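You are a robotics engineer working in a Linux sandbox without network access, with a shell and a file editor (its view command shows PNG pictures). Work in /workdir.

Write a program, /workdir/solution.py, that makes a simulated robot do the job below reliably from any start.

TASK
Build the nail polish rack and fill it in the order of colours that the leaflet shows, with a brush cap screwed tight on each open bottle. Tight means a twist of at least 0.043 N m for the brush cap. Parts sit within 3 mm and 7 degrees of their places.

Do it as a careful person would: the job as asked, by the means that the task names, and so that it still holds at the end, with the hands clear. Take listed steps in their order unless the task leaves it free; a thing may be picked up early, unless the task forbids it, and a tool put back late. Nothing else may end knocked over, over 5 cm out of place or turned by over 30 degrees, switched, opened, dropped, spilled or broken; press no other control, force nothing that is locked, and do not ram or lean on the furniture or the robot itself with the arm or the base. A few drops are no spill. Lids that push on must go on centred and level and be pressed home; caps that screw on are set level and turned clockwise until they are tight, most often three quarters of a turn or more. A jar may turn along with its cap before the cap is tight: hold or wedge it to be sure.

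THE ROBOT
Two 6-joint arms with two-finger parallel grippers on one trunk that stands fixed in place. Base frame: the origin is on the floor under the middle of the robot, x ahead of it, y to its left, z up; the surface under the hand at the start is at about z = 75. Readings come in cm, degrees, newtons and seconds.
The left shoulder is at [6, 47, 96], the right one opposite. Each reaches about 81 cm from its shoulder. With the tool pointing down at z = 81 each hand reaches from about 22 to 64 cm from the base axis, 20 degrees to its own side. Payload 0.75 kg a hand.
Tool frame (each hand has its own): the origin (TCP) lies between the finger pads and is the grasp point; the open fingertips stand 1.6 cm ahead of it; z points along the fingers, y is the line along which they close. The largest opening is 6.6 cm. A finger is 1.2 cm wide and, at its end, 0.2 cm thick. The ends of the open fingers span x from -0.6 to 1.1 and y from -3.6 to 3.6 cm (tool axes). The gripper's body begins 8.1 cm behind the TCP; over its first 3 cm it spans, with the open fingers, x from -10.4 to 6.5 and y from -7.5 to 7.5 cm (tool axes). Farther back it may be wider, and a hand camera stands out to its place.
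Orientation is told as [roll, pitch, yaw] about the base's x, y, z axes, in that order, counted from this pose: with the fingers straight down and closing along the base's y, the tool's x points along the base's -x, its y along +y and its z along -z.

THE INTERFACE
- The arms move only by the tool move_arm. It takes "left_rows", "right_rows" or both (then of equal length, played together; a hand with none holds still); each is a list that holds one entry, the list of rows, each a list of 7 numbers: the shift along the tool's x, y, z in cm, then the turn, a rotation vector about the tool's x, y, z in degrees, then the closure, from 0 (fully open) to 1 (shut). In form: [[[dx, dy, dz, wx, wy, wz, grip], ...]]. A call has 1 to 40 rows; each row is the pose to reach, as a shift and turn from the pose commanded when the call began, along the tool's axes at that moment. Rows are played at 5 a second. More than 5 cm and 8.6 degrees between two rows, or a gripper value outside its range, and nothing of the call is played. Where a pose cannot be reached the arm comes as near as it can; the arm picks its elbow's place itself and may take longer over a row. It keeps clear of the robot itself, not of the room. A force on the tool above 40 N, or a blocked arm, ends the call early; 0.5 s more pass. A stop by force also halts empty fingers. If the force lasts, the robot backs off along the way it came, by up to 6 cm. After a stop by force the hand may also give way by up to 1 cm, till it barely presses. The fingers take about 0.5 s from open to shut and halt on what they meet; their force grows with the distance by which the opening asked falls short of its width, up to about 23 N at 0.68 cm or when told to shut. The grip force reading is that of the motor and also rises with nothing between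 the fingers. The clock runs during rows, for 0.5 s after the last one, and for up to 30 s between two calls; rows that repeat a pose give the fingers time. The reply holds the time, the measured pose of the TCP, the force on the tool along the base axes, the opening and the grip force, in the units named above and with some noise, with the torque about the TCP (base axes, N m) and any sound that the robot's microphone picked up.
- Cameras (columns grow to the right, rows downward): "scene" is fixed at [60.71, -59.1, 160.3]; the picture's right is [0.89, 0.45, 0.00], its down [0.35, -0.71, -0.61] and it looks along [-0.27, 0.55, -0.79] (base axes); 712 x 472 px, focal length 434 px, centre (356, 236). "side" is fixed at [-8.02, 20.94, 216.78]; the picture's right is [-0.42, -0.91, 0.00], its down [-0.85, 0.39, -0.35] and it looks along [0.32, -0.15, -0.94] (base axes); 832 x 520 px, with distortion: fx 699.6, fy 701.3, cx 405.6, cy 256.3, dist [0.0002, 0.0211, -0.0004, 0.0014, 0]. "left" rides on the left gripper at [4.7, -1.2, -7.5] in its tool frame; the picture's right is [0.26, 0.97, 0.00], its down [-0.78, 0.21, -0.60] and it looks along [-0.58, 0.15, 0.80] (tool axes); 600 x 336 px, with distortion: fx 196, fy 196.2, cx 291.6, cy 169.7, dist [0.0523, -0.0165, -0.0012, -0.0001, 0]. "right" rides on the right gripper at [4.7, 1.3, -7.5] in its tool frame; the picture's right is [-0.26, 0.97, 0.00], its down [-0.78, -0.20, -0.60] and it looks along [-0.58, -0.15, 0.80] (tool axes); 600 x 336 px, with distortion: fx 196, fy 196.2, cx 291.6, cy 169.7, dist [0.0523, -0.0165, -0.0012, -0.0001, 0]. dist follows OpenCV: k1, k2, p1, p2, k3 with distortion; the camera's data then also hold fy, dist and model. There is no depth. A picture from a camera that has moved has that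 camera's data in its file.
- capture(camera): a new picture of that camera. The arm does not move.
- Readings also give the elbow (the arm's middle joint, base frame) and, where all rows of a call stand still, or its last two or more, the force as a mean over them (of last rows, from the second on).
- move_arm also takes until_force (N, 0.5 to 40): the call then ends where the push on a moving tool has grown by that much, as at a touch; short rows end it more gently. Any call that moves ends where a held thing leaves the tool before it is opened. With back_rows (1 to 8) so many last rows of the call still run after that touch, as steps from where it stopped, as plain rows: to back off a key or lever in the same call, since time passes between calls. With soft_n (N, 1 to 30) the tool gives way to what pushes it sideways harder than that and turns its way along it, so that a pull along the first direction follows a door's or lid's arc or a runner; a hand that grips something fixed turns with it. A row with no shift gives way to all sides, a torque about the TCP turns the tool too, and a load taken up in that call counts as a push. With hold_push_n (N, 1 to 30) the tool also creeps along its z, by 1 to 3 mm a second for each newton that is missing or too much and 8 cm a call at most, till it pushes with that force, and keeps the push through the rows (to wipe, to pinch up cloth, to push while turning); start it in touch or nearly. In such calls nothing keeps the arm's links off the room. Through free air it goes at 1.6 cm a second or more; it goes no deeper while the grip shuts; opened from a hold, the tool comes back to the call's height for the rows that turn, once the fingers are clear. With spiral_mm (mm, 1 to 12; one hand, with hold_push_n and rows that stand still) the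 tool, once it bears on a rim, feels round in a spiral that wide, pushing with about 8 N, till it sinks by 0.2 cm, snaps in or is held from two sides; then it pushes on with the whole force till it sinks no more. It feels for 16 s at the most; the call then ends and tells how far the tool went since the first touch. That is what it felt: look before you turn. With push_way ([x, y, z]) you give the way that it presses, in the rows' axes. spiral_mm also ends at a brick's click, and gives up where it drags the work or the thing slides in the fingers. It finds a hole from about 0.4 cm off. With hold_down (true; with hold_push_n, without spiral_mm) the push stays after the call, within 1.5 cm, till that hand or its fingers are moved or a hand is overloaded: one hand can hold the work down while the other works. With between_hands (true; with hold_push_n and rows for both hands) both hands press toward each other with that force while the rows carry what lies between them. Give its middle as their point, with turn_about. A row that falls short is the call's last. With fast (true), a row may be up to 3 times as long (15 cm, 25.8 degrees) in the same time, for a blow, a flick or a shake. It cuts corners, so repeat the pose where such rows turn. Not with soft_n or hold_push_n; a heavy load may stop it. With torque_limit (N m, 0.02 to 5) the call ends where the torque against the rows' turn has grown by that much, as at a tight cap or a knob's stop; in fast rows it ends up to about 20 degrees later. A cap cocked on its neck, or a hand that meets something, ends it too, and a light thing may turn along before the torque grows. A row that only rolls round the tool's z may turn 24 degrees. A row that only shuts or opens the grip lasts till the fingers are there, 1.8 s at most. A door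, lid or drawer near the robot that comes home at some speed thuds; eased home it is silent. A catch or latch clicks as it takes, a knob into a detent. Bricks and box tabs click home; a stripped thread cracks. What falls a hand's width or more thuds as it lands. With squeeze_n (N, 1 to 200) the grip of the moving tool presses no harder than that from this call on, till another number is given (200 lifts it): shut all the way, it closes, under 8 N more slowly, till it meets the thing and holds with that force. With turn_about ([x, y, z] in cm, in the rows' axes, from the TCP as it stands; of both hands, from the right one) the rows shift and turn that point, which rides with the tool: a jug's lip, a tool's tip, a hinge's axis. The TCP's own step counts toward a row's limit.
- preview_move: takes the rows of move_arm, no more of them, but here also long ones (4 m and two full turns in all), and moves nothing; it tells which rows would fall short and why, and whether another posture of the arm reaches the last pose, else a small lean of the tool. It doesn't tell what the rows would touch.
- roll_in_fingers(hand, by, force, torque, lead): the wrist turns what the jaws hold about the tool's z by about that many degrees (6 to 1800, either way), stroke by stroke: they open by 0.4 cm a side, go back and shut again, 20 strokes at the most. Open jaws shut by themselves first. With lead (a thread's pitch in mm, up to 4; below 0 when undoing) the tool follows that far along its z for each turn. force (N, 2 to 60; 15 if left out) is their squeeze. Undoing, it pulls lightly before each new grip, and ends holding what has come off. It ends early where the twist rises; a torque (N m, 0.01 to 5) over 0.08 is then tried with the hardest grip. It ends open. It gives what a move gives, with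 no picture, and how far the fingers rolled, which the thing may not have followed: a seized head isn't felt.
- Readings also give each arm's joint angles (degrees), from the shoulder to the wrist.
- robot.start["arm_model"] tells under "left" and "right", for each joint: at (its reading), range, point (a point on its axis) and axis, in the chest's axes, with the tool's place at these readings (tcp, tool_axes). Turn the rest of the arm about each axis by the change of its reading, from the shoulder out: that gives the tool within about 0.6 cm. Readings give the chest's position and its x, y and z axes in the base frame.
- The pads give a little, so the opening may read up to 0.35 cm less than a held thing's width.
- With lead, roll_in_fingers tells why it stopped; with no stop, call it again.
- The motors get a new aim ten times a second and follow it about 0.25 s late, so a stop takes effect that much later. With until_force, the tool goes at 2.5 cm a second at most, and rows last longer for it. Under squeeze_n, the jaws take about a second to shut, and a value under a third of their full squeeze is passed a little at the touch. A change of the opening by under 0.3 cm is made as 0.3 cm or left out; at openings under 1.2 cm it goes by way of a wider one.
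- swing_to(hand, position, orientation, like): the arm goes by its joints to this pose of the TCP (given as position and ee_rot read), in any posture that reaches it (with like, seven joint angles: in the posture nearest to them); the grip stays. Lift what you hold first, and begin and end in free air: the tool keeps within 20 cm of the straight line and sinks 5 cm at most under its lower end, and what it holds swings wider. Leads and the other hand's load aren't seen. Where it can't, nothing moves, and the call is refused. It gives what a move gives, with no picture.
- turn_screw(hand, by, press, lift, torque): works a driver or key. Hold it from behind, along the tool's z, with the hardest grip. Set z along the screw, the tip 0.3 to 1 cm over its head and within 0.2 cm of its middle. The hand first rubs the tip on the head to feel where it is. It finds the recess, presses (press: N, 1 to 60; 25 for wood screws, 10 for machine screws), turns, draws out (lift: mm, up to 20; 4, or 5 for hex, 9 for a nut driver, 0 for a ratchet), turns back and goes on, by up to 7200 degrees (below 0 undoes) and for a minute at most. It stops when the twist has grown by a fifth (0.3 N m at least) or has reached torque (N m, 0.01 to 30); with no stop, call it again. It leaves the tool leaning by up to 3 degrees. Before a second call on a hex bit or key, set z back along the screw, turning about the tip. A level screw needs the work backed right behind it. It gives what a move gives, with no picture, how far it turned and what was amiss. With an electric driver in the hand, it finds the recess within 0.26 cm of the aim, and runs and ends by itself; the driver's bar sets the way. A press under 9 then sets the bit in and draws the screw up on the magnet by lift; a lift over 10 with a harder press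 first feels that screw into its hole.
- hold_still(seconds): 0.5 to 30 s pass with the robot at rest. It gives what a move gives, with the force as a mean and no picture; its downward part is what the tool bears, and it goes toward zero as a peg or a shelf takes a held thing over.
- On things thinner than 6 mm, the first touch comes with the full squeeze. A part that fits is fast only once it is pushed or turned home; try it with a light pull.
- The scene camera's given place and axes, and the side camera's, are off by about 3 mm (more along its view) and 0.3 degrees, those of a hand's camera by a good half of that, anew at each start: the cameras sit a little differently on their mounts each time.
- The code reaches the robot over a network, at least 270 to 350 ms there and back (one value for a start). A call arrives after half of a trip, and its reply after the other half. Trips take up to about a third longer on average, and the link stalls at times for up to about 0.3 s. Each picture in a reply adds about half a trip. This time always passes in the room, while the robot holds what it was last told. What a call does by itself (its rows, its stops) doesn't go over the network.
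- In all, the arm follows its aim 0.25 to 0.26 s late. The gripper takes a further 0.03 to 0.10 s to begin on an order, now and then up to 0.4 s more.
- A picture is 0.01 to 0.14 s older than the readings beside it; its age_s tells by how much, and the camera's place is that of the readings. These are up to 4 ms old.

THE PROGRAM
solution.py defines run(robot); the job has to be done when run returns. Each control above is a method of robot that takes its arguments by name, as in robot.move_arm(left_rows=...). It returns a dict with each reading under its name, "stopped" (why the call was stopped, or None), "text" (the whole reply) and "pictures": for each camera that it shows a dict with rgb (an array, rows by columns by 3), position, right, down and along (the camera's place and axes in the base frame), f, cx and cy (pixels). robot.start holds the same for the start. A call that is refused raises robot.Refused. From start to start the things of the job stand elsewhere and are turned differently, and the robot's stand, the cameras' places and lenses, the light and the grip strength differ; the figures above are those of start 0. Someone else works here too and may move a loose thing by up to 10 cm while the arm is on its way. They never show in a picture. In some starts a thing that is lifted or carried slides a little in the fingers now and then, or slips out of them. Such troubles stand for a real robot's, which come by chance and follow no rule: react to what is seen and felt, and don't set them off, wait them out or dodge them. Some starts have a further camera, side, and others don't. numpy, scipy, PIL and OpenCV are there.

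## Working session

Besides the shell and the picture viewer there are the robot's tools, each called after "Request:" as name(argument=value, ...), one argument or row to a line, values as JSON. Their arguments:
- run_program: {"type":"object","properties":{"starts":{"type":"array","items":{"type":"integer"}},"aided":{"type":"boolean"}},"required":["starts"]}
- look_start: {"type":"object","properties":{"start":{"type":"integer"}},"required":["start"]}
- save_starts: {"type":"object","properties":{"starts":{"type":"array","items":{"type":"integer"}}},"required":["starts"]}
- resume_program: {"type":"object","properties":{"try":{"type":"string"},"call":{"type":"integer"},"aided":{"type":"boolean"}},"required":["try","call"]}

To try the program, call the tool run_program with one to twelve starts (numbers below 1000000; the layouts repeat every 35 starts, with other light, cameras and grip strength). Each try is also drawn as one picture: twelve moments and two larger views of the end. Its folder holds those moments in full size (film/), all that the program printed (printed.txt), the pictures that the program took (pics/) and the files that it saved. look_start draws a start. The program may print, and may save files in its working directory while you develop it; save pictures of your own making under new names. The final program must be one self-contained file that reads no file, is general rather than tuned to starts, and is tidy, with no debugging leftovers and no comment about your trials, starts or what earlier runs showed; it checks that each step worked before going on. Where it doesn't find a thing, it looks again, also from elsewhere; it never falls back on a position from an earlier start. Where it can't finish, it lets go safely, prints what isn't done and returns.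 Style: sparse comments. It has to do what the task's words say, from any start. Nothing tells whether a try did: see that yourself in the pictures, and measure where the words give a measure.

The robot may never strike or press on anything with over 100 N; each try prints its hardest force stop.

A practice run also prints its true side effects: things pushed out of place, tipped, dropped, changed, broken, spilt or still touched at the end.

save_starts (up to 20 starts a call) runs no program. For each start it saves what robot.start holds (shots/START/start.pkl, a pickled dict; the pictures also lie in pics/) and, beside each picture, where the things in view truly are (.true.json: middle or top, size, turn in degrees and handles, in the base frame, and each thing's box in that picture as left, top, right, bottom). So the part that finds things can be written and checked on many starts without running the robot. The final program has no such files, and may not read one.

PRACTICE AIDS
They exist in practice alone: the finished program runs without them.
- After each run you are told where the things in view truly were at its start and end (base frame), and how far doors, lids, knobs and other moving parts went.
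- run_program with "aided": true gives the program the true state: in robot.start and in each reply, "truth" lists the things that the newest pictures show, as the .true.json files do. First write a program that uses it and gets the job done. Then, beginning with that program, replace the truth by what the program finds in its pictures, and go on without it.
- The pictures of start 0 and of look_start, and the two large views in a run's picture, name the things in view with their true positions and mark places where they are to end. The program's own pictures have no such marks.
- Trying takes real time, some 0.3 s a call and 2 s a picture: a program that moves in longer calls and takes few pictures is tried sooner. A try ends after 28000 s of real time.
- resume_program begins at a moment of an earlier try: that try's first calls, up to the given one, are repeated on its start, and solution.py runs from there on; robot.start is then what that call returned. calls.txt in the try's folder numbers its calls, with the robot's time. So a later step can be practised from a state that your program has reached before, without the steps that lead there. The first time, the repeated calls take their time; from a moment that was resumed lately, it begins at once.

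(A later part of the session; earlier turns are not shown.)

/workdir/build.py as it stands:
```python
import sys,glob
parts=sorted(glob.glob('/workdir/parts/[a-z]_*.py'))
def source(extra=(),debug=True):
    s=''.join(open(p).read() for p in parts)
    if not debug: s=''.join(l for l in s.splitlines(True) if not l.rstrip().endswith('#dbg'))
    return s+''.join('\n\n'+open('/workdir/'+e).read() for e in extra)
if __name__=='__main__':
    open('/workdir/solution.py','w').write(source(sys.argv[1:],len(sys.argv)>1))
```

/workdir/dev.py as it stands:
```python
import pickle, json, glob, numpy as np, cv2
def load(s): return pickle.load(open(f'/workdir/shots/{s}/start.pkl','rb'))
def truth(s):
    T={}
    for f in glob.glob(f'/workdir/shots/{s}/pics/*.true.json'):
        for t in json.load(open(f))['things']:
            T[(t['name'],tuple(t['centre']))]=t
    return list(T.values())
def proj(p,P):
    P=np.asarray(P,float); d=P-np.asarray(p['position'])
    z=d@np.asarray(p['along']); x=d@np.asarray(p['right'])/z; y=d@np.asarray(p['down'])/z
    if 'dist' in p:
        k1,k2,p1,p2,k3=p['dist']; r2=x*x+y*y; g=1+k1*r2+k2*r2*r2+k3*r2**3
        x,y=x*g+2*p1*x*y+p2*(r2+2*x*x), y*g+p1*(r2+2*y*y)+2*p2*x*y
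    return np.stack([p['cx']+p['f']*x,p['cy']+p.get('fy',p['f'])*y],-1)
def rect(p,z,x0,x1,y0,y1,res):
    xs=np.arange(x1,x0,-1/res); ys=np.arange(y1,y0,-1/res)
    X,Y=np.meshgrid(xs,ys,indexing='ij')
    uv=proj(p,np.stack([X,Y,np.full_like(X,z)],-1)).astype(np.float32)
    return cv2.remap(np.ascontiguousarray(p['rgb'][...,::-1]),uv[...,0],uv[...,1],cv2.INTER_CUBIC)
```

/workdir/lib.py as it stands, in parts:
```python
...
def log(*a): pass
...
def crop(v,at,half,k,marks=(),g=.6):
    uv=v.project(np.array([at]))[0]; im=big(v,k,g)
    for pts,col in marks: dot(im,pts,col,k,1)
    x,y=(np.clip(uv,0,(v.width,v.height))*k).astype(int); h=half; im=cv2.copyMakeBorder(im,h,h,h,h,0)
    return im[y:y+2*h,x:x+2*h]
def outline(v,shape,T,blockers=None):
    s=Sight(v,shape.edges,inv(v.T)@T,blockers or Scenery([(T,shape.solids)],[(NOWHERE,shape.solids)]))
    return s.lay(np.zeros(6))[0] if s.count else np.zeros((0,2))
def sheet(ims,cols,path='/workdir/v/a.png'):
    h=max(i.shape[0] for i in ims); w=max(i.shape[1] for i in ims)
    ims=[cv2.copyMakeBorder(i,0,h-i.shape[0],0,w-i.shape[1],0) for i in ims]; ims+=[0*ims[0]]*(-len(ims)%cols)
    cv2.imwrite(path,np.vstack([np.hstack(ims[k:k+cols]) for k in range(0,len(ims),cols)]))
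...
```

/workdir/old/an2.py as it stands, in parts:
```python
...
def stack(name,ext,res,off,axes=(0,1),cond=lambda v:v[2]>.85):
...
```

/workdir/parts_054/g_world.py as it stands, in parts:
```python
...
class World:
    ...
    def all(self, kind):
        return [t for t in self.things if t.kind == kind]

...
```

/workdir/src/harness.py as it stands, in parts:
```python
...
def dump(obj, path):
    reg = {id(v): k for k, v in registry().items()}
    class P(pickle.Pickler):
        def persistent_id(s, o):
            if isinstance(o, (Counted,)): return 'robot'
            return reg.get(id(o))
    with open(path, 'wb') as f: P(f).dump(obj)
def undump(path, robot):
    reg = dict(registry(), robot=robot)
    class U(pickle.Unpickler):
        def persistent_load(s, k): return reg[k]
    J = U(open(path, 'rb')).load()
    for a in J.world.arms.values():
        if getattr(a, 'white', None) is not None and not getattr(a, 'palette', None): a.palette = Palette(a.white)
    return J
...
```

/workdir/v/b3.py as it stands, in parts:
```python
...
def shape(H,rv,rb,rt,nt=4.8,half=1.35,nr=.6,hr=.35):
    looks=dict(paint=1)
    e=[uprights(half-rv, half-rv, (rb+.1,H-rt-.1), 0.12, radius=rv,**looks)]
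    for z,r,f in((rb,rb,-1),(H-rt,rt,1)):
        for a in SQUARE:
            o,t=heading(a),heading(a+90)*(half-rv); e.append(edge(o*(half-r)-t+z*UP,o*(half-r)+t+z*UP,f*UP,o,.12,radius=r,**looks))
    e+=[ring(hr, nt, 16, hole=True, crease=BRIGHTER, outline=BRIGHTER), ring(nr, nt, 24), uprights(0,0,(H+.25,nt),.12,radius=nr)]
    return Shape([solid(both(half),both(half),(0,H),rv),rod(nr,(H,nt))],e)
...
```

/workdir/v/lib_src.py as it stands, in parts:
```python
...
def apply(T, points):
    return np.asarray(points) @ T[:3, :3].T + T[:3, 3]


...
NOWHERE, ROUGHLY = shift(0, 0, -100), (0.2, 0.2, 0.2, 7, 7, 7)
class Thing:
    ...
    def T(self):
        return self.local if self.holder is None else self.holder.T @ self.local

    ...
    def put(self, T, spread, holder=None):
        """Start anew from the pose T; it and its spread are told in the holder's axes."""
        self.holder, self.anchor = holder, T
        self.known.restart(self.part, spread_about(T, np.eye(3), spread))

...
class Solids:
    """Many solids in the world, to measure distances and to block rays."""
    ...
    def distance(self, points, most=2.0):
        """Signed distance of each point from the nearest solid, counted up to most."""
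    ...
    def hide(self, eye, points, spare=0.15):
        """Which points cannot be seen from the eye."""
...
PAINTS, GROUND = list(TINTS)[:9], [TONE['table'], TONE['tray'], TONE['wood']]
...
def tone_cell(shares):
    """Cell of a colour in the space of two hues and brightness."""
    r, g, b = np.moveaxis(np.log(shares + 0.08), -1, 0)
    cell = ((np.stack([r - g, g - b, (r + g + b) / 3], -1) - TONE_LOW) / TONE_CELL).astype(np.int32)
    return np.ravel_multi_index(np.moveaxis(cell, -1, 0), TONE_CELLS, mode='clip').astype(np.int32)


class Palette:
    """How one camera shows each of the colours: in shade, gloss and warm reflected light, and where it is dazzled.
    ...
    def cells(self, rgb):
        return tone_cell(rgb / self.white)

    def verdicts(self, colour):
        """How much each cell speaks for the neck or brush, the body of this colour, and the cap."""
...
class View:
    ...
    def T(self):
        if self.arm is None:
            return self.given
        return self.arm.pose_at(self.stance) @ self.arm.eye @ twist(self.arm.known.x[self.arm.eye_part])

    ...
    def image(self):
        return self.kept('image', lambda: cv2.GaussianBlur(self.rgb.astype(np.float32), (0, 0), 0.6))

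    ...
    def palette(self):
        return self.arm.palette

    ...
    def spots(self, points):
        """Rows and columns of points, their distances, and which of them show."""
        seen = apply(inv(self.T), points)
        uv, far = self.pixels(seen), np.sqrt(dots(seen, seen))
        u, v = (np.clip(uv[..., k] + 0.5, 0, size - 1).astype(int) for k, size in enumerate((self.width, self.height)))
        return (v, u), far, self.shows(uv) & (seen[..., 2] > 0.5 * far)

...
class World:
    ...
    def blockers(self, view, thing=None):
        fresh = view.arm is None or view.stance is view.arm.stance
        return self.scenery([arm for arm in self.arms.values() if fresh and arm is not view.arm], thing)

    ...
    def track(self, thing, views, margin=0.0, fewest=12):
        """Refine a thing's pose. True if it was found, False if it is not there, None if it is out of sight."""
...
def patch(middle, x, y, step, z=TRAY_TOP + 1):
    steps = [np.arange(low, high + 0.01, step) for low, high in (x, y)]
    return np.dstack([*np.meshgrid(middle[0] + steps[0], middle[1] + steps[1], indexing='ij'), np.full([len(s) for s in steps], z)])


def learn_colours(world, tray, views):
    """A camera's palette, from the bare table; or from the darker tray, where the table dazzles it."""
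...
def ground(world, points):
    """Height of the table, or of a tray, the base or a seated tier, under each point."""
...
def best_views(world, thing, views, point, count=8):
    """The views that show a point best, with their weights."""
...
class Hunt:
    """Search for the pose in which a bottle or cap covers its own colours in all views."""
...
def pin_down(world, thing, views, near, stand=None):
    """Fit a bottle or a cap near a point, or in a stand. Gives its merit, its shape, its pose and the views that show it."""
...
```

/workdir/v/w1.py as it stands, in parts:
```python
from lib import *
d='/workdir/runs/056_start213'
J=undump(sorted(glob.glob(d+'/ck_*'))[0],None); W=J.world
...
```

View /workdir/v/a.png

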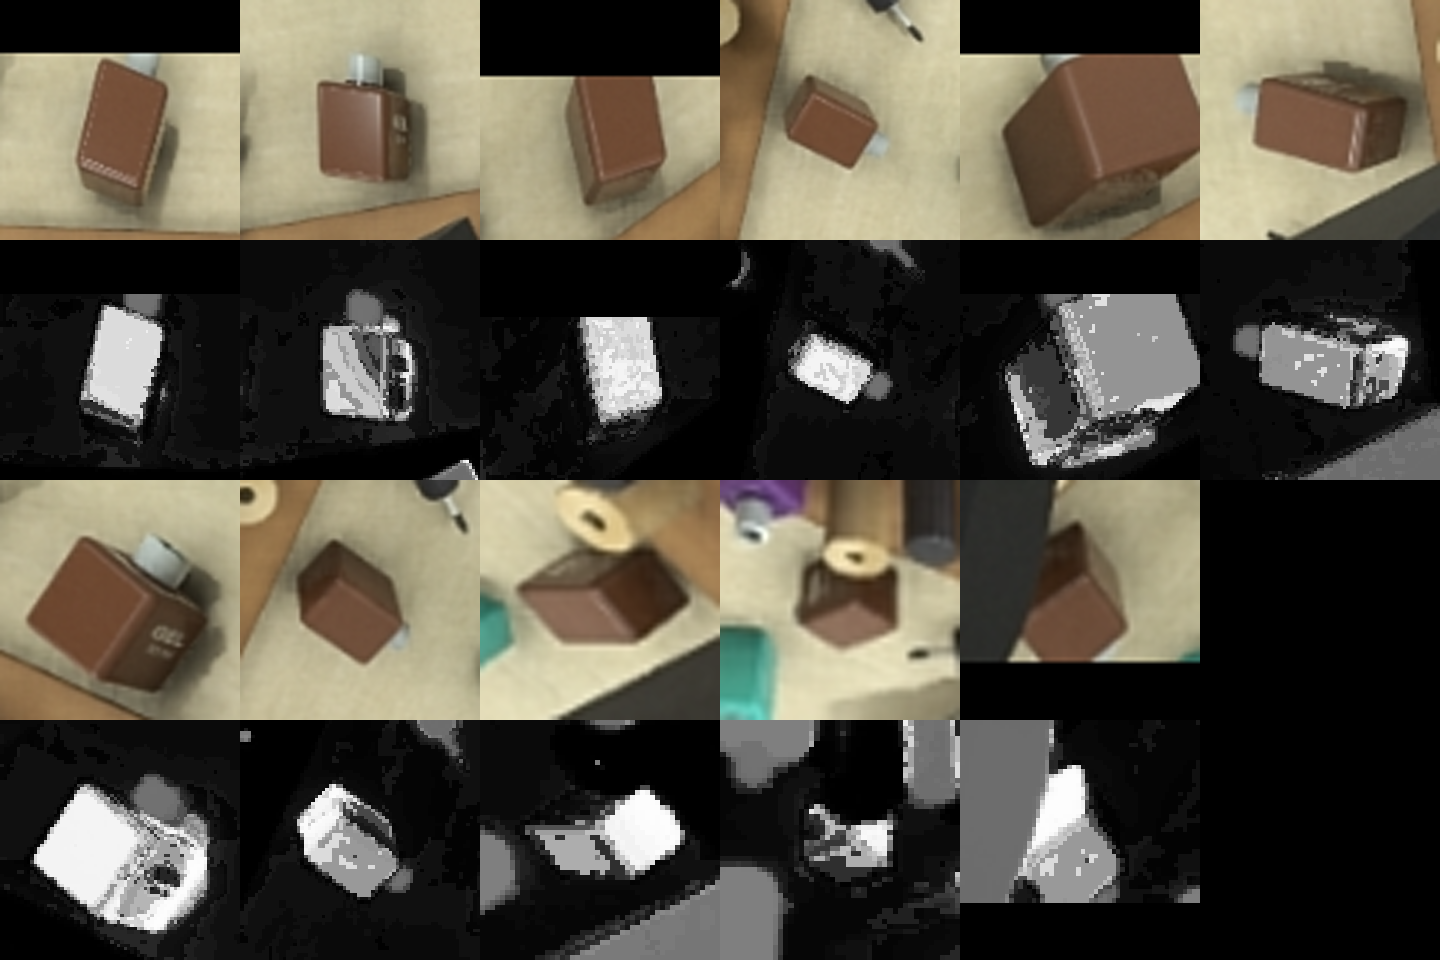

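```bash
cd /workdir; cat > v/w2.py <<'EOF'
from lib import *
import lib
d='/workdir/runs/056_start213'
J=undump(sorted(glob.glob(d+'/ck_*'))[0],None); W=J.world
others,views=W.views
b=[t for t in W.all('bottle') if t.colour=='brown'][0]
lib.log=lambda *a: print(*a)
for p in ([63.0,-30.5,76.3],[ 61.85, -30.26,  76.9 ],[ 63.85, -31.46,  76.9 ]):
    r=pin_down(W,b,views,np.array(p)); print(p,r[0], r[2][:3] if r[0] else '')
r=pin_down(W,b,views,np.array([63.0,-30.5,76.3]))
b.shape=r[1]; b.put(r[2],ROUGHLY)
ims=[]
for v in r[3]:
    ims.append(crop(v,b.middle,130,5,[(outline(v,b.shape,b.T),(0,255,0))]))
sheet(ims,3)
EOF
./py v/w2.py; grep -n "pinned brown" runs/056_start213/log.txt | head -40; grep -n "def match" -A48 parts/g_world.py
```

```text
     pinned brown bottle 0.17237655873058008 0.06529661192917362 0.5915096723688046
     pinned brown bottle 0.17237655873058008 0.028595586717940588 0.6083285872691772
[63.0, -30.5, 76.3] 0.6568062842979782 [[ -0.01   0.29   0.96  60.74]
 [  0.04   0.96  -0.29 -30.04]
 [ -1.     0.04  -0.02  76.32]]
     pinned brown bottle 0.17425602380935176 0.06294789344950792 0.5992085907180967
     pinned brown bottle 0.17425602380935176 0.01847412541461608 0.6296729176494433
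[61.85, -30.26, 76.9] 0.6621564841676046 [[ -0.01   0.29   0.96  60.74]
 [  0.04   0.96  -0.29 -30.05]
 [ -1.     0.03  -0.02  76.31]]
     pinned brown bottle 0.1684373446722715 0.07099709911777319 0.7140441084803463
     pinned brown bottle 0.1684373446722715 0.086290143700836 0.7183357651482768
[63.85, -31.46, 76.9] 0.8046259088491128 [[ -0.04   0.28   0.96  60.72]
 [ -0.05   0.96  -0.29 -30.07]
 [ -1.    -0.06  -0.02  76.24]]
     pinned brown bottle 0.17237655873058008 0.06529661192917362 0.5915096723688046
     pinned brown bottle 0.17237655873058008 0.028595586717940588 0.6083285872691772
166:     pinned brown bottle 0.16 0.01 0.58
167:     pinned brown bottle 0.16 -0.02 0.63
168:     pinned brown bottle -0.03 0.05 0.34
182:     pinned brown bottle 0.16 0.00 0.70
183:     pinned brown bottle 0.16 0.07 0.40
184:     pinned brown bottle 0.16 0.03 0.70
185:     pinned brown bottle 0.16 0.03 0.70
186:     pinned brown bottle 0.16 0.07 0.38
187:     pinned brown bottle 0.08 0.05 0.37
188:     pinned brown bottle 0.08 0.09 0.34
189:     pinned brown bottle 0.08 0.07 0.30
190:     pinned brown bottle 0.08 0.10 0.25
191:     pinned brown bottle 0.17 0.17 0.80
192:     pinned brown bottle 0.17 0.18 0.77
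210:     pinned brown bottle 0.11 -0.00 0.71
211:     pinned brown bottle 0.11 -0.01 0.73
212:     pinned brown bottle 0.01 0.02 0.32
213:     pinned brown bottle 0.12 0.16 0.75
228:     pinned brown bottle 0.09 -0.01 0.72
229:     pinned brown bottle 0.09 -0.02 0.70
230:     pinned brown bottle 0.02 0.14 0.26
256:     pinned brown bottle 0.06 -0.12 0.64
258:     pinned brown bottle 0.06 -0.12 0.67
259:     pinned brown bottle -0.04 -0.02 0.30
260:     pinned brown bottle 0.09 0.11 0.68
321:     pinned brown bottle 0.08 0.12 0.23
322:     pinned brown bottle 0.08 0.11 0.23
323:     pinned brown bottle 0.08 0.01 0.22
615:     pinned brown bottle 0.19 0.06 0.31
617:     pinned brown bottle 0.19 0.06 0.42
618:     pinned brown bottle 0.19 0.21 0.27
619:     pinned brown bottle 0.19 0.10 0.15
642:     pinned brown bottle 0.07 0.06 0.28
643:     pinned brown bottle 0.07 0.05 0.35
644:     pinned brown bottle 0.10 0.07 0.34
645:     pinned brown bottle 0.10 0.06 0.35
646:     pinned brown bottle 0.10 0.06 0.29
647:     pinned brown bottle 0.11 -0.01 0.71
648:     pinned brown bottle 0.11 -0.04 0.72
650:     pinned brown bottle -0.07 -0.02 0.38
225:    def match(self, thing, views):
226-        match = fit(self.known, thing, thing.shape.edges, views, self.blockers, thing.likeness)
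227-        if match and thing.kind == 'bottle' and match.support < 0.6 and match.blur < 3.5 and match.total > 40:
228-            # Seen at a slant, the glass mirrors the table and loses its colour.
229-            plain = fit(self.known, thing, thing.shape.edges, views, self.blockers)
230-            log('      plain', match.support, plain.support)  #dbg
231-            plain.support -= 0.15
232-            return max(match, plain, key=lambda m: m.support)
233-        if match and thing.kind == 'cap' and not thing.holder:
234-            # A cap looks much the same end for end, but for its brush.
235-            thing.reframe(END_FOR_END)
236-            other = fit(self.known, thing, thing.shape.edges, views, self.blockers, thing.likeness)
237-            log('      ends', match.support, match.brush(), other and other.support, other and other.brush())  #dbg
238-            if other and other.brush() > max(match.brush() + 15 - 30 * (other.support - match.support), 4):
239-                log('      REVERSED')  #dbg
240-                return other
241-            thing.reframe(END_FOR_END)
242-        return match
243-
244-    def track(self, thing, views, margin=0.0, fewest=12):
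245-        """Refine a thing's pose. True if it was found, False if it is not there, None if it is out of sight."""
246-        match = self.match(thing, views)
247-        if match is None or match.total < fewest:
248-            return None
249-        found = bool(match.support > thing.least_support + margin and match.surprise < 45)
250-        log('     ', str(thing), 'b%.1f n%d s%.2f x%.0f' % (match.blur, match.total, match.support, match.surprise), '' if found else 'NO')  #dbg
251-        snap(self, thing, match, found)  #dbg
252-        if found:
253-            believe(self.known, match)
254-        return found
255-
256-    def settle(self, thing, guesses, spread, views, least=None):
257-        """Try a thing at several poses and keep the one that fits best. True if any does."""
258-        tried = []
259-        for T in guesses:
260-            thing.put(T, spread)
261-            match = fit(self.known, thing, thing.shape.edges, views, self.blockers, thing.likeness)
262-            if match and match.total > 12:
263-                tried.append((match.merit, T, match))
264-        _, T, match = max(tried, key=lambda t: t[0], default=(0, thing.T, None))
265-        thing.put(T, spread)
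266-        log('     settle', str(thing), np.array([t[0] for t in tried]))  #dbg
267-        if match is None or match.support < (least or thing.least_support):
268-            return False
269-        believe(self.known, match)
270-        return True
271-
272-    def fixed_views(self):
273-        names = [name for name in self.robot.start['pictures'] if name not in self.arms]
```

```bash
cd /workdir; cat parts/e_vision.py
```

```text
# ---------------------------------------------------------------- pictures and edges

class View:
    """A picture with its camera. The place of a hand's camera follows from the filter."""

    def __init__(self, picture, arm=None):
        self.rgb = np.ascontiguousarray(picture['rgb'][..., :3], np.uint8)
        self.height, self.width = self.rgb.shape[:2]
        self.focal = np.array([picture['f'], picture.get('fy', picture['f'])])
        self.centre = np.array([picture['cx'], picture['cy']]) - 0.5
        self.lens = np.array(picture.get('dist', np.zeros(5)), float)
        self.given = pose(frame(picture['along'], picture['right']), picture['position'])
        self.arm, self.cache = arm, {}
        self.clear = np.ones((self.height, self.width), bool)
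        if arm:
            self.stance, self.opening = arm.stance, arm.width
            self.mask_fingers()

    def mask_fingers(self):
        covered = np.zeros((self.height, self.width), np.uint8)
        eye = inv(self.arm.eye @ twist(self.arm.known.x[self.arm.eye_part]))
        for front, back in zip(FINGER, FINGER[1:]):
            corners = np.array([(c[i], c[j], c[0]) for c in (front, back) for i in (1, 2) for j in (3, 4)])
            for half in np.split(both_fingers(corners, self.opening), 2):
                hull = cv2.convexHull(np.round(self.pixels(apply(eye, half))).astype(np.int32))
                cv2.fillConvexPoly(covered, hull, 1)
        self.clear = cv2.dilate(covered, np.ones((5, 5), np.uint8)) == 0

    def unmasked(self):
        twin = copy.copy(self)
        twin.clear, twin.cache = np.ones_like(self.clear), {}
        return twin

    @property
    def T(self):
        if self.arm is None:
            return self.given
        return self.arm.pose_at(self.stance) @ self.arm.eye @ twist(self.arm.known.x[self.arm.eye_part])

    def jacobian(self):
        if self.arm is None:
            return 0
        return self.arm.jacobian(self.stance) + self.arm.known.own(self.arm.eye_part, self.T)

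    def slack(self):
        """Spread of the camera's pose that the filter does not keep."""
        if self.arm is None:
            return np.array([0.3, 0.3, 0.5, 0.3, 0.3, 0.3])
        return np.repeat([0.018, 0.035], 3) if self.stance is self.arm.stance else WANDER

    def kept(self, name, make):
        if name not in self.cache:
            self.cache[name] = make()
        return self.cache[name]

    @property
    def image(self):
        return self.kept('image', lambda: cv2.GaussianBlur(self.rgb.astype(np.float32), (0, 0), 0.6))

    @property
    def palette(self):
        return self.arm.palette

    @property
    def tones(self):
        return self.kept('tones', lambda: self.palette.cells(self.image))

    def spots(self, points):
        """Rows and columns of points, their distances, and which of them show."""
        seen = apply(inv(self.T), points)
        uv, far = self.pixels(seen), np.sqrt(dots(seen, seen))
        u, v = (np.clip(uv[..., k] + 0.5, 0, size - 1).astype(int) for k, size in enumerate((self.width, self.height)))
        return (v, u), far, self.shows(uv) & (seen[..., 2] > 0.5 * far)

    def pixels(self, seen):
        z = np.maximum(seen[..., 2], 0.3)
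        x, y = seen[..., 0] / z, seen[..., 1] / z
        k1, k2, p1, p2, k3 = self.lens
        r2 = np.minimum(x * x + y * y, 3.6)
        gain = 1 + r2 * (k1 + r2 * (k2 + r2 * k3))
        return np.stack([x * gain + 2 * p1 * x * y + p2 * (r2 + 2 * x * x),
                         y * gain + 2 * p2 * x * y + p1 * (r2 + 2 * y * y)], -1) * self.focal + self.centre

    def project(self, points):
        return self.pixels(apply(inv(self.T), points))

    def sample(self, image, uv):
        flat_uv = uv.astype(np.float32).reshape(-1, uv.shape[-2], 2)
        found = cv2.remap(image, flat_uv, None, cv2.INTER_LINEAR, borderMode=cv2.BORDER_REPLICATE)
        return found.reshape(uv.shape[:-1] + image.shape[2:])

    def shows(self, uv):
        u, v = (np.clip(uv[..., k] + 0.5, 0, size - 1).astype(int) for k, size in enumerate((self.width, self.height)))
        return (u > 1) & (u < self.width - 2) & (v > 1) & (v < self.height - 2) & self.clear[v, u]

    def slopes(self):
        def make():
            light = cv2.GaussianBlur(np.log(self.rgb.mean(2, dtype=np.float32) + 15), (0, 0), 1.6)
            return np.dstack(np.gradient(light)[::-1]) * self.clear[..., None]
        return self.kept('slopes', make)


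class Sight:
    """The edges of a shape that one view should show, with the shape at the pose seen (in the camera's axes)."""

    def __init__(self, view, edges, seen, blockers=None):
        self.view, self.seen = view, seen
        eye = inv(seen)[:3, 3]
        ray = unit(edges[:, :3] - eye)
        face, other = -dots(edges[:, 6:9], ray), -dots(edges[:, 9:12], ray)
        outline = (face * other < 0) | (face == other)
        crease = ~outline & (face > 0.05) & (other > 0) & (edges[:, 13] != 0)
        out = unit(cross(edges[:, 3:6], ray))
        out *= np.sign(dots(out, edges[:, 9:12] + edges[:, 6:9] * np.where(outline, 1, -1)[:, None]))[:, None]
        points = edges[:, :3] + edges[:, 12:13] * out
        inside = apply(seen, points)
        uv = view.pixels(inside)
        stretch = np.linalg.norm(view.pixels(apply(seen, points + 0.1 * edges[:, 3:6])) - uv, axis=1)
        keep = (outline | crease) & (inside[:, 2] > 1.5) & view.shows(uv) & (np.abs(dots(edges[:, 3:6], ray)) < 0.97)
        keep &= np.hypot(inside[:, 0], inside[:, 1]) < 1.8 * inside[:, 2]
        if blockers is not None and keep.any():
            T = view.T @ seen
            keep[keep] = ~blockers.spoil(view.T[:3, 3], apply(T, points[keep]), edges[keep, 14] == DARKER)
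        self.points, self.along, self.out = points[keep], edges[keep, 3:6], out[keep]
        self.sense = np.where(outline, edges[:, 14], edges[:, 13])[keep]
        self.paint = edges[keep, 15].astype(int)
        self.share = np.clip(stretch[keep], 0.15, 1)
        self.count = len(self.points)

    def lay(self, error):
        """Pixels, outward normals and how a change of pose moves each point along its normal."""
        seen = self.seen @ twist(error)
        uv = self.view.pixels(apply(seen, self.points))
        along = unit(self.view.pixels(apply(seen, self.points + 0.02 * self.along)) - uv)
        normal = along[:, ::-1] * (1, -1)
        scale = dots(self.view.pixels(apply(seen, self.points + 0.02 * self.out)) - uv, normal) / 0.02
        J = np.abs(scale)[:, None] * np.hstack([self.out, cross(self.points, self.out) * RAD])
        return uv, normal * np.sign(scale)[:, None], J

    def scores(self, errors, most=70):
        """Rough fit of many guesses at once."""
        k = np.unique(np.linspace(0, self.count - 1, most).astype(int))
        normal = self.lay(np.zeros(6))[1][k]
        moved = self.points[k] + errors[:, None, :3] + cross(errors[:, None, 3:] * RAD, self.points[k])
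        uv = self.view.pixels(apply(self.seen, moved))
        rise = dots(self.view.sample(self.view.slopes(), uv), normal)
        rise = np.where(self.sense[k] == EITHER, np.abs(rise), -rise * self.sense[k])
        return (np.clip(rise / 0.05, -0.3, 1) * self.view.shows(uv)).mean(1) * self.share.sum()

    def measure(self, error, reach, likeness=None):
        """Offset (pixels) of the nearest fitting edge from each point, its weight, and the Jacobian."""
        view = self.view
        uv, normal, J = self.lay(error)
        steps = np.arange(-reach - 2, reach + 2.01, 0.5)
        line = uv[:, None] + steps[:, None] * normal[:, None]
        aside = (normal[:, ::-1] * (0.8, -0.8))[:, None]
        colours = (view.sample(view.image, line + aside) + view.sample(view.image, line - aside)) / 2
        change = colours[:, 3:-1] - colours[:, 1:-3]
        size = np.sqrt(dots(change, change))
        darker = -change.sum(2) * self.sense[:, None] > 0
        strength = size * (darker | (self.sense[:, None] == EITHER)) / (colours[:, 2:-2].sum(2) / 3 + 25)
        strength *= view.shows(line[:, 2:-2])
        if likeness and self.paint.any():
            like = likeness(view.palette, colours, self.paint)
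            like = np.pad(like, ((0, 0), (2, 2)), 'edge')
            inner, outer = np.maximum(like[:, :-8], like[:, 2:-6]), np.minimum(like[:, 8:], like[:, 6:-2])
            drop = np.clip((inner - outer) * 2.5, 0.05, 1) * np.clip(inner * 2, 0.05, 1)
            strength = np.where(self.paint[:, None] > 0, np.minimum(strength * 2, 0.25) * drop, strength)
        steps = steps[2:-2]
        peak = (size[:, 1:-1] >= size[:, :-2]) & (size[:, 1:-1] > size[:, 2:])
        merit = peak * np.minimum(strength[:, 1:-1], 0.2) * np.exp(-(steps[1:-1] / reach) ** 2)
        i, k = np.arange(self.count), merit.argmax(1) + 1
        a, b, c = size[i, k - 1], size[i, k], size[i, k + 1]
        offset = steps[k] + np.clip(0.25 * (a - c) / np.minimum(a - 2 * b + c, -1e-6), -0.25, 0.25)
        weight = (merit[i, k - 1] > 0) * np.clip((strength[i, k] - 0.02) / 0.06, 0, 1)
        close_up = np.maximum(np.linalg.norm(J[:, :3], axis=1) / 20, 1)
        return offset / close_up, weight * self.share, J / close_up[:, None]


class Match:
    """Fit of one shape to several views at once. prior is the covariance of its pose errors in all views."""

    def __init__(self, sights, prior, likeness=None):
        self.sights, self.prior, self.likeness = sights, prior, likeness
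        self.stiff = np.linalg.inv(prior)
        self.total = sum(s.share.sum() for s in sights)
        self.blur = max(np.sqrt(dots(J @ prior[6 * i:6 * i + 6, 6 * i:6 * i + 6], J).mean())
                        for i, J in enumerate(s.lay(np.zeros(6))[2] for s in sights))
        self.error, self.information, self.support, self.merit = None, None, 0.0, -np.inf

    def guesses(self, count=3):
        random = np.random.default_rng(1)
        root = np.linalg.cholesky(self.prior)
        tries = random.standard_normal((int(np.clip(12 * self.blur ** 2, 150, 1500)), len(root))) * 1.2
        for width in (0.45, 0.25, 0.12, 0):
            errors = tries @ root.T
            score = sum(s.scores(errors[:, 6 * i:6 * i + 6]) for i, s in enumerate(self.sights))
            best = tries[np.argsort(0.002 * self.total * dots(tries, tries) - score)[:10]]
            tries = np.vstack([best, np.repeat(best, 25, 0) + width * random.standard_normal((250, len(root)))])
        picked = []
        for guess in best:
            if all(norm(guess - other) > 0.6 for other in picked):
                picked.append(guess)
        return [root @ guess for guess in picked[:count]]

    def refine(self, error, reaches):
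        size = len(error)
        for reach in reaches:
            found = [s.measure(error[6 * i:6 * i + 6], reach, self.likeness) for i, s in enumerate(self.sights)]
            step, information, pull = np.zeros(size), np.zeros((size, size)), np.zeros(size)
            for scale in np.geomspace(reach * 0.7, max(0.6, reach * 0.25), 3):
                for i, (offset, weight, J) in enumerate(found):
                    k = slice(6 * i, 6 * i + 6)
                    w = weight / (1 + ((offset - J @ step[k]) / scale) ** 2) ** 2 / 0.5 ** 2
                    information[k, k], pull[k] = J.T @ (w[:, None] * J), J.T @ (w * offset)
                step = np.linalg.solve(information + self.stiff, pull - self.stiff @ error)
            error = error + step
        hits = [np.minimum(2 * weight, s.share) * (np.abs(offset - J @ step[6 * i:6 * i + 6]) < 0.9)
                for i, (s, (offset, weight, J)) in enumerate(zip(self.sights, found))]
        support, surprise = np.concatenate(hits).sum() / self.total, error @ self.stiff @ error
        merit = support - 0.002 * surprise
        if merit > self.merit:
            self.error, self.information, self.merit = error, information, merit
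            self.hits, self.support, self.surprise = hits, support, surprise

    def brush(self):
        """Of the edges without paint, how many more are found than missed."""
        return sum((2 * hits - s.share)[s.paint == 0].sum() for s, hits in zip(self.sights, self.hits))

    def run(self):
        self.refine(np.zeros(len(self.prior)), (np.clip(round(2 * self.blur), 3, 7), 3, 2))
        if self.blur > 2.2 and self.merit < 0.9:
            for guess in self.guesses():
                self.refine(guess, (4, 3, 2))
        return self


def fit(known, frame_of, edges, views, blockers=None, likeness=None, floor=(0.008, 0.08)):
    """Match the edges of something with a pose and a Jacobian; None where too little of it is in view."""
    T, J = frame_of.T, frame_of.jacobian()
    sights = [Sight(v, edges, inv(v.T) @ T, blockers and blockers(v, frame_of)) for v in views]
    sights = [s for s in sights if s.count >= 8]
    if not sights:
        return None
    B = np.vstack([adjoint(inv(T)) @ (J - s.view.jacobian()) for s in sights])
    prior = B @ known.P @ B.T
    for i, s in enumerate(sights):
        A = adjoint(inv(s.seen)) * s.view.slack()
        prior[6 * i:6 * i + 6, 6 * i:6 * i + 6] += A @ A.T + np.diag(np.repeat(floor, 3) ** 2)
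    match = Match(sights, prior, likeness).run()
    match.B, match.frame_of = B, frame_of
    return match


def believe(known, match):
    """Take a match into the filter."""
    gain = known.P @ match.B.T @ match.stiff
    wanted = [s.seen @ twist(e) for s, e in zip(match.sights, match.error.reshape(-1, 6))]
    known.x += gain @ match.error
    if np.abs(match.error).max() > 1:
        left = np.concatenate([untwist(inv(match.frame_of.T) @ s.view.T @ w) for s, w in zip(match.sights, wanted)])
        known.x += gain @ (left - match.error + match.B @ gain @ match.error)
    known.P -= gain @ (match.prior - np.linalg.inv(match.information + match.stiff)) @ gain.T
    known.P[:] = (known.P + known.P.T) / 2
```

```bash
cd /workdir; grep -n -E "pinned brown|^find brown" runs/056_start213/log.txt | awk '$NF>0.45 || /find/' | head -120; grep -n "def likeness" -A22 parts/g_world.py
```

```text
166:     pinned brown bottle 0.16 0.01 0.58
167:     pinned brown bottle 0.16 -0.02 0.63
169:find brown bottle False [   0.    0. -100.] 0.00
182:     pinned brown bottle 0.16 0.00 0.70
184:     pinned brown bottle 0.16 0.03 0.70
185:     pinned brown bottle 0.16 0.03 0.70
191:     pinned brown bottle 0.17 0.17 0.80
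192:     pinned brown bottle 0.17 0.18 0.77
193:find brown bottle False [   0.    0. -100.] 0.00
210:     pinned brown bottle 0.11 -0.00 0.71
211:     pinned brown bottle 0.11 -0.01 0.73
213:     pinned brown bottle 0.12 0.16 0.75
214:find brown bottle False [   0.    0. -100.] 0.00
228:     pinned brown bottle 0.09 -0.01 0.72
229:     pinned brown bottle 0.09 -0.02 0.70
231:find brown bottle False [   0.    0. -100.] 0.00
256:     pinned brown bottle 0.06 -0.12 0.64
258:     pinned brown bottle 0.06 -0.12 0.67
260:     pinned brown bottle 0.09 0.11 0.68
261:find brown bottle False [   0.    0. -100.] 0.00
324:find brown bottle False [   0.    0. -100.] 0.00
620:find brown bottle False [   0.    0. -100.] 0.00
647:     pinned brown bottle 0.11 -0.01 0.71
648:     pinned brown bottle 0.11 -0.04 0.72
653:     pinned brown bottle 0.08 -0.03 0.71
654:     pinned brown bottle 0.08 -0.02 0.72
666:find brown bottle False [   0.    0. -100.] 0.00
686:     pinned brown bottle 0.14 -0.04 0.75
687:     pinned brown bottle 0.14 -0.02 0.75
688:     pinned brown bottle 0.14 -0.03 0.72
689:     pinned brown bottle 0.14 -0.04 0.73
696:find brown bottle False [   0.    0. -100.] 0.00
741:     pinned brown bottle 0.02 -0.22 0.62
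754:find brown bottle False [   0.    0. -100.] 0.00
803:find brown bottle False [   0.    0. -100.] 0.00
875:     pinned brown bottle 0.42 0.15 0.51
877:     pinned brown bottle 0.42 0.14 0.51
881:find brown bottle False [   0.    0. -100.] 0.00
904:     pinned brown bottle 0.11 -0.02 0.72
905:     pinned brown bottle 0.11 -0.01 0.73
907:     pinned brown bottle 0.11 -0.04 0.73
908:     pinned brown bottle 0.11 -0.02 0.73
919:find brown bottle False [   0.    0. -100.] 0.00
937:     pinned brown bottle 0.12 -0.02 0.73
938:     pinned brown bottle 0.12 -0.02 0.73
941:     pinned brown bottle 0.14 -0.02 0.73
942:     pinned brown bottle 0.14 -0.03 0.72
948:find brown bottle False [   0.    0. -100.] 0.00
993:     pinned brown bottle 0.00 -0.26 0.62
996:     pinned brown bottle 0.02 -0.18 0.65
1006:find brown bottle False [   0.    0. -100.] 0.00
1054:     pinned brown bottle 0.21 0.12 0.49
1055:find brown bottle False [   0.    0. -100.] 0.00
1074:     pinned brown bottle 0.41 0.17 0.47
1076:     pinned brown bottle 0.41 0.19 0.46
1082:find brown bottle False [   0.    0. -100.] 0.00
1105:     pinned brown bottle 0.12 -0.03 0.70
1106:     pinned brown bottle 0.12 -0.03 0.70
1111:     pinned brown bottle 0.10 -0.04 0.68
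1112:     pinned brown bottle 0.10 -0.02 0.71
1122:find brown bottle False [   0.    0. -100.] 0.00
1142:     pinned brown bottle 0.10 -0.00 0.67
1145:     pinned brown bottle 0.13 -0.07 0.70
1146:     pinned brown bottle 0.13 -0.04 0.70
1150:find brown bottle False [   0.    0. -100.] 0.00
1196:     pinned brown bottle -0.01 -0.20 0.66
1205:find brown bottle False [   0.    0. -100.] 0.00
1256:find brown bottle False [   0.    0. -100.] 0.00
1681:find brown bottle False [   0.    0. -100.] 0.00
1706:     pinned brown bottle -0.03 -0.08 0.62
1709:     pinned brown bottle 0.16 0.18 0.59
1712:     pinned brown bottle 0.16 0.26 0.61
1718:find brown bottle False [   0.    0. -100.] 0.00
1738:     pinned brown bottle 0.00 -0.10 0.62
1739:     pinned brown bottle 0.01 -0.07 0.67
1742:     pinned brown bottle 0.17 0.22 0.57
1743:     pinned brown bottle 0.17 0.27 0.53
1745:find brown bottle False [   0.    0. -100.] 0.00
1781:     pinned brown bottle -0.03 -0.17 0.65
1783:     pinned brown bottle -0.03 -0.22 0.62
1787:     pinned brown bottle -0.04 -0.21 0.60
1789:     pinned brown bottle -0.04 -0.15 0.62
1791:     pinned brown bottle 0.10 0.25 0.63
1803:find brown bottle False [   0.    0. -100.] 0.00
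1845:     pinned brown bottle 0.41 0.24 0.57
1847:     pinned brown bottle 0.41 0.35 0.51
1849:     pinned brown bottle 0.41 0.29 0.53
1851:     pinned brown bottle 0.41 0.27 0.50
1852:     pinned brown bottle 0.41 0.21 0.46
1859:     pinned brown bottle 0.44 0.34 0.48
1863:     pinned brown bottle 0.44 0.23 0.46
1867:     pinned brown bottle 0.39 0.33 0.47
1869:     pinned brown bottle 0.39 0.21 0.46
1877:find brown bottle True [32.    6.21 77.27] 29.38
1926:     pinned brown bottle 0.10 0.06 0.57
1931:     pinned brown bottle 0.08 -0.05 0.54
1933:     pinned brown bottle 0.08 -0.16 0.46
1938:find brown bottle True [31.17  8.86 79.82] 118.97
1988:     pinned brown bottle 0.13 0.08 0.46
1989:find brown bottle False [   0.    0. -100.] 0.00
2030:find brown bottle False [   0.    0. -100.] 0.00
2064:     pinned brown bottle 0.14 0.14 0.46
2065:find brown bottle False [   0.    0. -100.] 0.00
2107:     pinned brown bottle 0.29 0.23 0.46
2109:find brown bottle False [   0.    0. -100.] 0.00
2145:find brown bottle False [   0.    0. -100.] 0.00
2177:     pinned brown bottle 0.07 -0.15 0.57
2179:     pinned brown bottle 0.07 0.01 0.50
2185:find brown bottle False [   0.    0. -100.] 0.00
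2230:find brown bottle False [   0.    0. -100.] 0.00
2267:find brown bottle False [   0.    0. -100.] 0.00
2306:     pinned brown bottle 0.31 0.21 0.52
2311:find brown bottle False [   0.    0. -100.] 0.00
2347:find brown bottle False [   0.    0. -100.] 0.00
2379:     pinned brown bottle 0.02 0.02 0.49
2380:     pinned brown bottle 0.04 -0.03 0.46
2381:     pinned brown bottle 0.38 0.36 0.60
2387:find brown bottle True [22.57 11.94 76.31] 84.90
2444:find brown bottle False [   0.    0. -100.] 0.00
2481:     pinned brown bottle 0.36 0.29 0.47
```

```bash
cd /workdir; for d in runs/05[1-6]_*; do echo -n "${d:5} : "; awk '/^== ck/{exit} /pinned brown/{ if ($NF>0.5) printf "%s/%s ", $(NF-1), $NF} /^find brown/{printf "%s | ", $4}' $d/log.txt; echo; done
```

```text
051_start48 : 0.70/0.82 True | 
051_start50 : 0.78/0.88 True | 
051_start54 : 0.64/0.91 True | 
051_start58 : 
051_start63 : 0.33/0.72 0.37/0.62 0.15/0.56 True | 
051_start64 : 0.38/0.81 True | 
052_start116 : 0.25/0.65 0.27/0.53 0.16/0.81 True | 
052_start60 : 0.68/0.77 True | 
052_start65 : 0.72/0.90 True | 
052_start66 : 0.62/0.85 True | 
052_start67 : 0.40/0.78 0.40/0.76 True | 
052_start69 : 0.33/0.81 True | 
052_start82 : 0.56/0.83 True | 
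052_start93 : 0.30/0.85 True | 
053_start62 : 0.48/0.86 0.44/0.84 True | 
053_start68 : 0.60/0.67 True | 
053_start70 : 0.73/0.85 True | 
053_start71 : 0.58/0.76 True | 
053_start72 : 0.58/0.94 True | 
053_start73 : 0.11/0.54 0.08/0.53 0.12/0.68 0.11/0.65 0.09/0.58 True | 
053_start74 : 0.66/0.80 True | 
053_start75 : 0.52/0.79 True | 
053_start76 : 0.24/0.72 0.27/0.67 0.26/0.68 0.24/0.75 0.16/0.52 True | 
053_start77 : 0.54/0.80 True | 
053_start78 : 0.57/0.72 True | 
053_start80 : 0.29/0.76 0.14/0.60 0.12/0.66 True | 
054_start114 : 0.68/0.86 True | 
054_start83 : 0.69/0.83 True | 
054_start84 : 0.64/0.87 True | 
054_start85 : 0.74/0.89 True | 
054_start86 : 0.45/0.86 True | 
054_start87 : -0.24/0.61 False | 0.06/0.58 False | False | -0.14/0.64 False | -0.18/0.63 -0.07/0.60 False | False | 
054_start88 : 0.59/0.83 True | 
054_start90 : 0.68/0.92 True | 
054_start91 : 0.59/0.88 True | 
054_start92 : 0.40/0.74 True | 
054_start94 : 0.49/0.75 True | 
054_start96 : 0.58/0.77 True | 
056_start200 : 0.72/0.80 True | 
056_start201 : 0.57/0.83 True | 
056_start202 : 0.39/0.85 0.38/0.84 True | 
056_start203 : 0.29/0.79 0.31/0.77 True | 
056_start204 : 0.28/0.72 0.11/0.52 0.15/0.55 0.06/0.54 0.05/0.57 True | 
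056_start205 : 0.51/0.86 True | 
056_start206 : 0.63/0.76 True | 
056_start208 : 0.62/0.89 True | 
056_start211 : 0.62/0.88 True | 
056_start213 : 0.01/0.58 -0.02/0.63 False | 0.00/0.70 0.03/0.70 0.03/0.70 0.17/0.80 0.18/0.77 False | -0.00/0.71 -0.01/0.73 0.16/0.75 False | -0.01/0.72 -0.02/0.70 False | -0.12/0.64 -0.12/0.67 0.11/0.68 False | False | 
056_start87 : 0.16/0.75 0.09/0.71 True | 
```

```bash
cd /workdir; cat > v/w3.py <<'EOF'
from lib import *
out={}
for d in sorted(glob.glob('/workdir/runs/05[1-6]_*')+glob.glob('/workdir/runs/049_*')):
    cks=sorted(glob.glob(d+'/ck_*'))
    if not cks: continue
    try: J=undump(cks[0],None)
    except Exception as e: print(d,'X',e); continue
    W=J.world
    if not J.order or not hasattr(W,'views'): continue
    W.known.__dict__.setdefault('spare',[])
    others,views=W.views
    for a,tray,vs in zip(W.arms.values(),W.all('tray'),W.views): a.palette=learn_colours(W,tray,vs)
    for v in views: v.cache.pop('tones',None)
    white=W.arms['right'].palette.white
    if d.endswith('213'):
        b=[t for t in W.all('bottle') if t.colour=='brown'][0]
        r=pin_down(W,b,views,np.array([63.85,-31.46,76.9])); b.shape=r[1]; b.put(r[2],ROUGHLY); W.track(b,r[3],-.1)
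    rec={'white':white}
    for b in W.all('bottle'):
        if b.missing: continue
        keep=b.T; h=Hunt(W,b.shape,b.colour,[])
        pts=apply(b.T,h.points[h.paint==1]+h.middle); px=[]; ws=[]
        mid=b.middle; b.put(NOWHERE,ROUGHLY)
        for v,w in best_views(W,b,views,mid):
            at,far,shown=v.spots(pts); shown&=~W.blockers(v).hide(v.T[:3,3],pts)
            px.append(v.image[at][shown]); ws.append(np.full(shown.sum(),w))
        b.put(keep,ROUGHLY)
        if px: rec[b.colour]=(np.vstack(px),np.concatenate(ws))
    # background: table, tray, wood
    solids=Solids([(t.T,t.shape.solids) for t in W.all('bottle')+W.all('cap')])
    g=patch(W.middle,(-19,30),(-52,14),.7).reshape(-1,3); g[:,2]=ground(W,g); g=g[g[:,0]>W.edge+1]
    px=[]
    for v in views[5:]:
        if v.arm.name!='right': continue
        at,far,shown=v.spots(g); shown&=~solids.hide(v.T[:3,3],g)&(far<40)&(solids.distance(g)>.3)
        px.append(v.image[at][shown][::3])
    rec['back']=np.vstack(px)
    out[d[14:]]=rec; print(d[14:],white,len(rec),len(rec['back']),flush=True)
pickle.dump(out,open('v/colours.pkl','wb'))
EOF
time ./py v/w3.py
```

```text
049_start47 [217.  200.  161.5] 11 9247
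049_start49 [188. 167. 140.] 11 10144
049_start51 [204. 180. 142.] 11 8659
049_start52 [222. 217. 190.] 11 9388
049_start53 [198. 178. 139.] 11 9026
049_start55 [218. 194. 149.] 11 9598
049_start56 [211. 197. 157.] 11 9326
049_start57 [198. 178. 141.] 11 9698
049_start59 [180. 164. 128.] 11 9588
049_start61 [197. 188. 161.] 11 9409
049_start79 [207. 181. 145.] 11 9145
049_start81 [300.   279.28 226.67] 11 8547
051_start48 [190. 174. 140.] 11 8998
051_start50 [201. 188. 159.] 11 9937
051_start54 [218. 195. 152.] 11 9831
051_start63 [231. 211. 170.] 11 9181
051_start64 [189. 182. 154.] 11 9365
052_start116 [205. 184. 152.] 11 8713
052_start60 [204. 190. 148.] 11 9562
052_start65 [234. 209. 166.] 11 9036
052_start66 [193. 179. 149.] 11 9563
052_start67 [198. 178. 141.] 11 9186
052_start69 [201. 182. 146.] 11 9504
052_start82 [208. 184. 149.] 11 9700
052_start93 [184. 163. 128.] 11 9450
053_start62 [198. 178. 147.] 11 8420
053_start68 [196. 175. 138.] 11 9422
053_start70 [204. 181. 148.] 11 9411
053_start71 [196. 182. 150.] 11 9860
053_start72 [230. 214. 170.] 11 9533
053_start73 [228. 194. 146.] 11 9870
053_start74 [176. 173. 150.] 11 9435
053_start75 [180. 158. 122.] 11 9575
053_start76 [223. 212. 170.] 11 9652
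053_start77 [201. 178. 143.] 11 9460
053_start78 [201. 181. 148.] 11 8932
053_start80 [192. 180. 152.] 11 9601
054_start114 [184. 173. 144.] 11 9394
054_start83 [182. 174. 141.] 11 8549
054_start84 [230. 209. 167.] 11 9247
054_start85 [188. 177. 153.] 11 9777
054_start86 [220. 212. 173.] 11 9064
054_start87 [339.13 322.52 271.11] 10 9793
054_start88 [244. 215. 167.] 11 9028
054_start90 [195. 181. 152.] 11 9379
054_start91 [190. 174. 140.] 11 9500
054_start92 [202. 187. 156.] 11 9412
054_start94 [195. 183. 153.] 11 9160
054_start96 [197. 181. 146.] 11 9293
056_start200 [240. 210. 169.] 11 9356
056_start201 [172. 150. 121.] 11 9479
056_start202 [231. 216. 180.] 11 8586
056_start203 [108.  97.  79.] 11 9271
056_start204 [369.57 347.75 288.89] 11 9401
056_start205 [295.65 277.48 231.11] 11 9433
056_start206 [198. 178. 145.] 11 9250
056_start208 [192. 173. 139.] 11 9282
056_start211 [191. 181. 149.] 11 9246
056_start213 [215. 207. 170.] 11 9947
056_start87 [344.93 327.93 275.56] 11 9565
real	0m54.524s
user	0m52.658s
sys	0m1.385s
```

```bash
cd /workdir; cat > v/w4.py <<'EOF'
from lib import *
D=pickle.load(open('v/colours.pkl','rb'))
def coords(s):
    r,g,b=np.log(s+.08).T; return np.stack([r-g,g-b,(r+g+b)/3],1)
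def collect(name):
    X=[];Wt=[]
    for k,r in D.items():
        if r['white'].max()>250 or name not in r: continue
        x,w=r[name] if name!='back' else (r[name],np.ones(len(r[name])))
        X.append(coords(x/r['white'])); Wt.append(w/w.sum())
    return np.vstack(X),np.concatenate(Wt)
B,wb=collect('brown'); K,wk=collect('back')
P=Palette(np.array([200,185,150.]))
ims=[]
edges=[-1.9,-1.3,-1.1,-.95,-.8,-.65,-.5,-.3,0]
for lo,hi in zip(edges,edges[1:]):
    im=np.zeros((360,360,3))
    for c,(X,w) in ((2,(B,wb)),(1,(K,wk))):
        m=(X[:,2]>lo)&(X[:,2]<=hi)
        H=np.histogram2d(X[m,1],X[m,0],90,[(-.3,.6),(-.3,.6)],weights=w[m])[0]
        im[...,c]=cv2.resize(np.clip((H/(.03 if c==2 else .01))**.5,0,1)[::-1],(360,360),interpolation=cv2.INTER_NEAREST)*255
    im=im.astype(np.uint8)
    a,b=np.meshgrid(np.linspace(-.3,.6,360),np.linspace(.6,-.3,360)); L=(lo+hi)/2
    g=L-(a-b)/3; sh=np.exp(np.dstack([g+a,g,g-b]))-.08
    val=P.verdicts('brown')[1,tone_cell(sh)]
    for lev,col in ((0,(255,255,255)),(.6,(255,200,0)),(-.6,(255,0,0))):
        cs,_=cv2.findContours((val>lev).astype(np.uint8),cv2.RETR_LIST,cv2.CHAIN_APPROX_NONE); cv2.drawContours(im,cs,-1,col,1)
    cv2.putText(im,'%.2f..%.2f  %.2f %.3f'%(lo,hi,wb[(B[:,2]>lo)&(B[:,2]<=hi)].sum()/wb.sum(),wk[(K[:,2]>lo)&(K[:,2]<=hi)].sum()/wk.sum()),(5,15),0,.5,(255,255,255))
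    cv2.circle(im,(120,240),3,(255,255,255))
    ims.append(im)
sheet(ims,4)
for name in PAINTS+['back']:
    out=[]
    for k,r in D.items():
        if name not in r: continue
        P=r.setdefault('P',None) or Palette(r['white']); r['P']=P
        x,w=r[name] if name!='back' else (r[name],np.ones(len(r[name])))
        out.append(np.average(P.verdicts(name if name!='back' else 'brown')[1,P.cells(x)],weights=w))
    print(name,np.percentile(out,[0,5,10,25,50,75,100]))
EOF
time ./py v/w4.py
```

```text
red [0.5  0.61 0.63 0.68 0.73 0.76 0.87]
orange [0.37 0.46 0.51 0.62 0.75 0.81 0.89]
yellow [0.41 0.6  0.72 0.79 0.84 0.89 0.95]
green [0.62 0.68 0.71 0.74 0.77 0.8  0.97]
teal [0.75 0.76 0.78 0.81 0.84 0.86 0.98]
blue [0.63 0.64 0.66 0.7  0.73 0.77 0.92]
purple [0.65 0.66 0.68 0.71 0.73 0.78 0.91]
pink [0.71 0.79 0.8  0.83 0.86 0.88 0.97]
brown [0.03 0.1  0.16 0.3  0.43 0.53 0.65]
back [-0.86 -0.86 -0.85 -0.84 -0.83 -0.82 -0.71]
real	0m6.428s
user	0m9.956s
sys	0m1.734s
```

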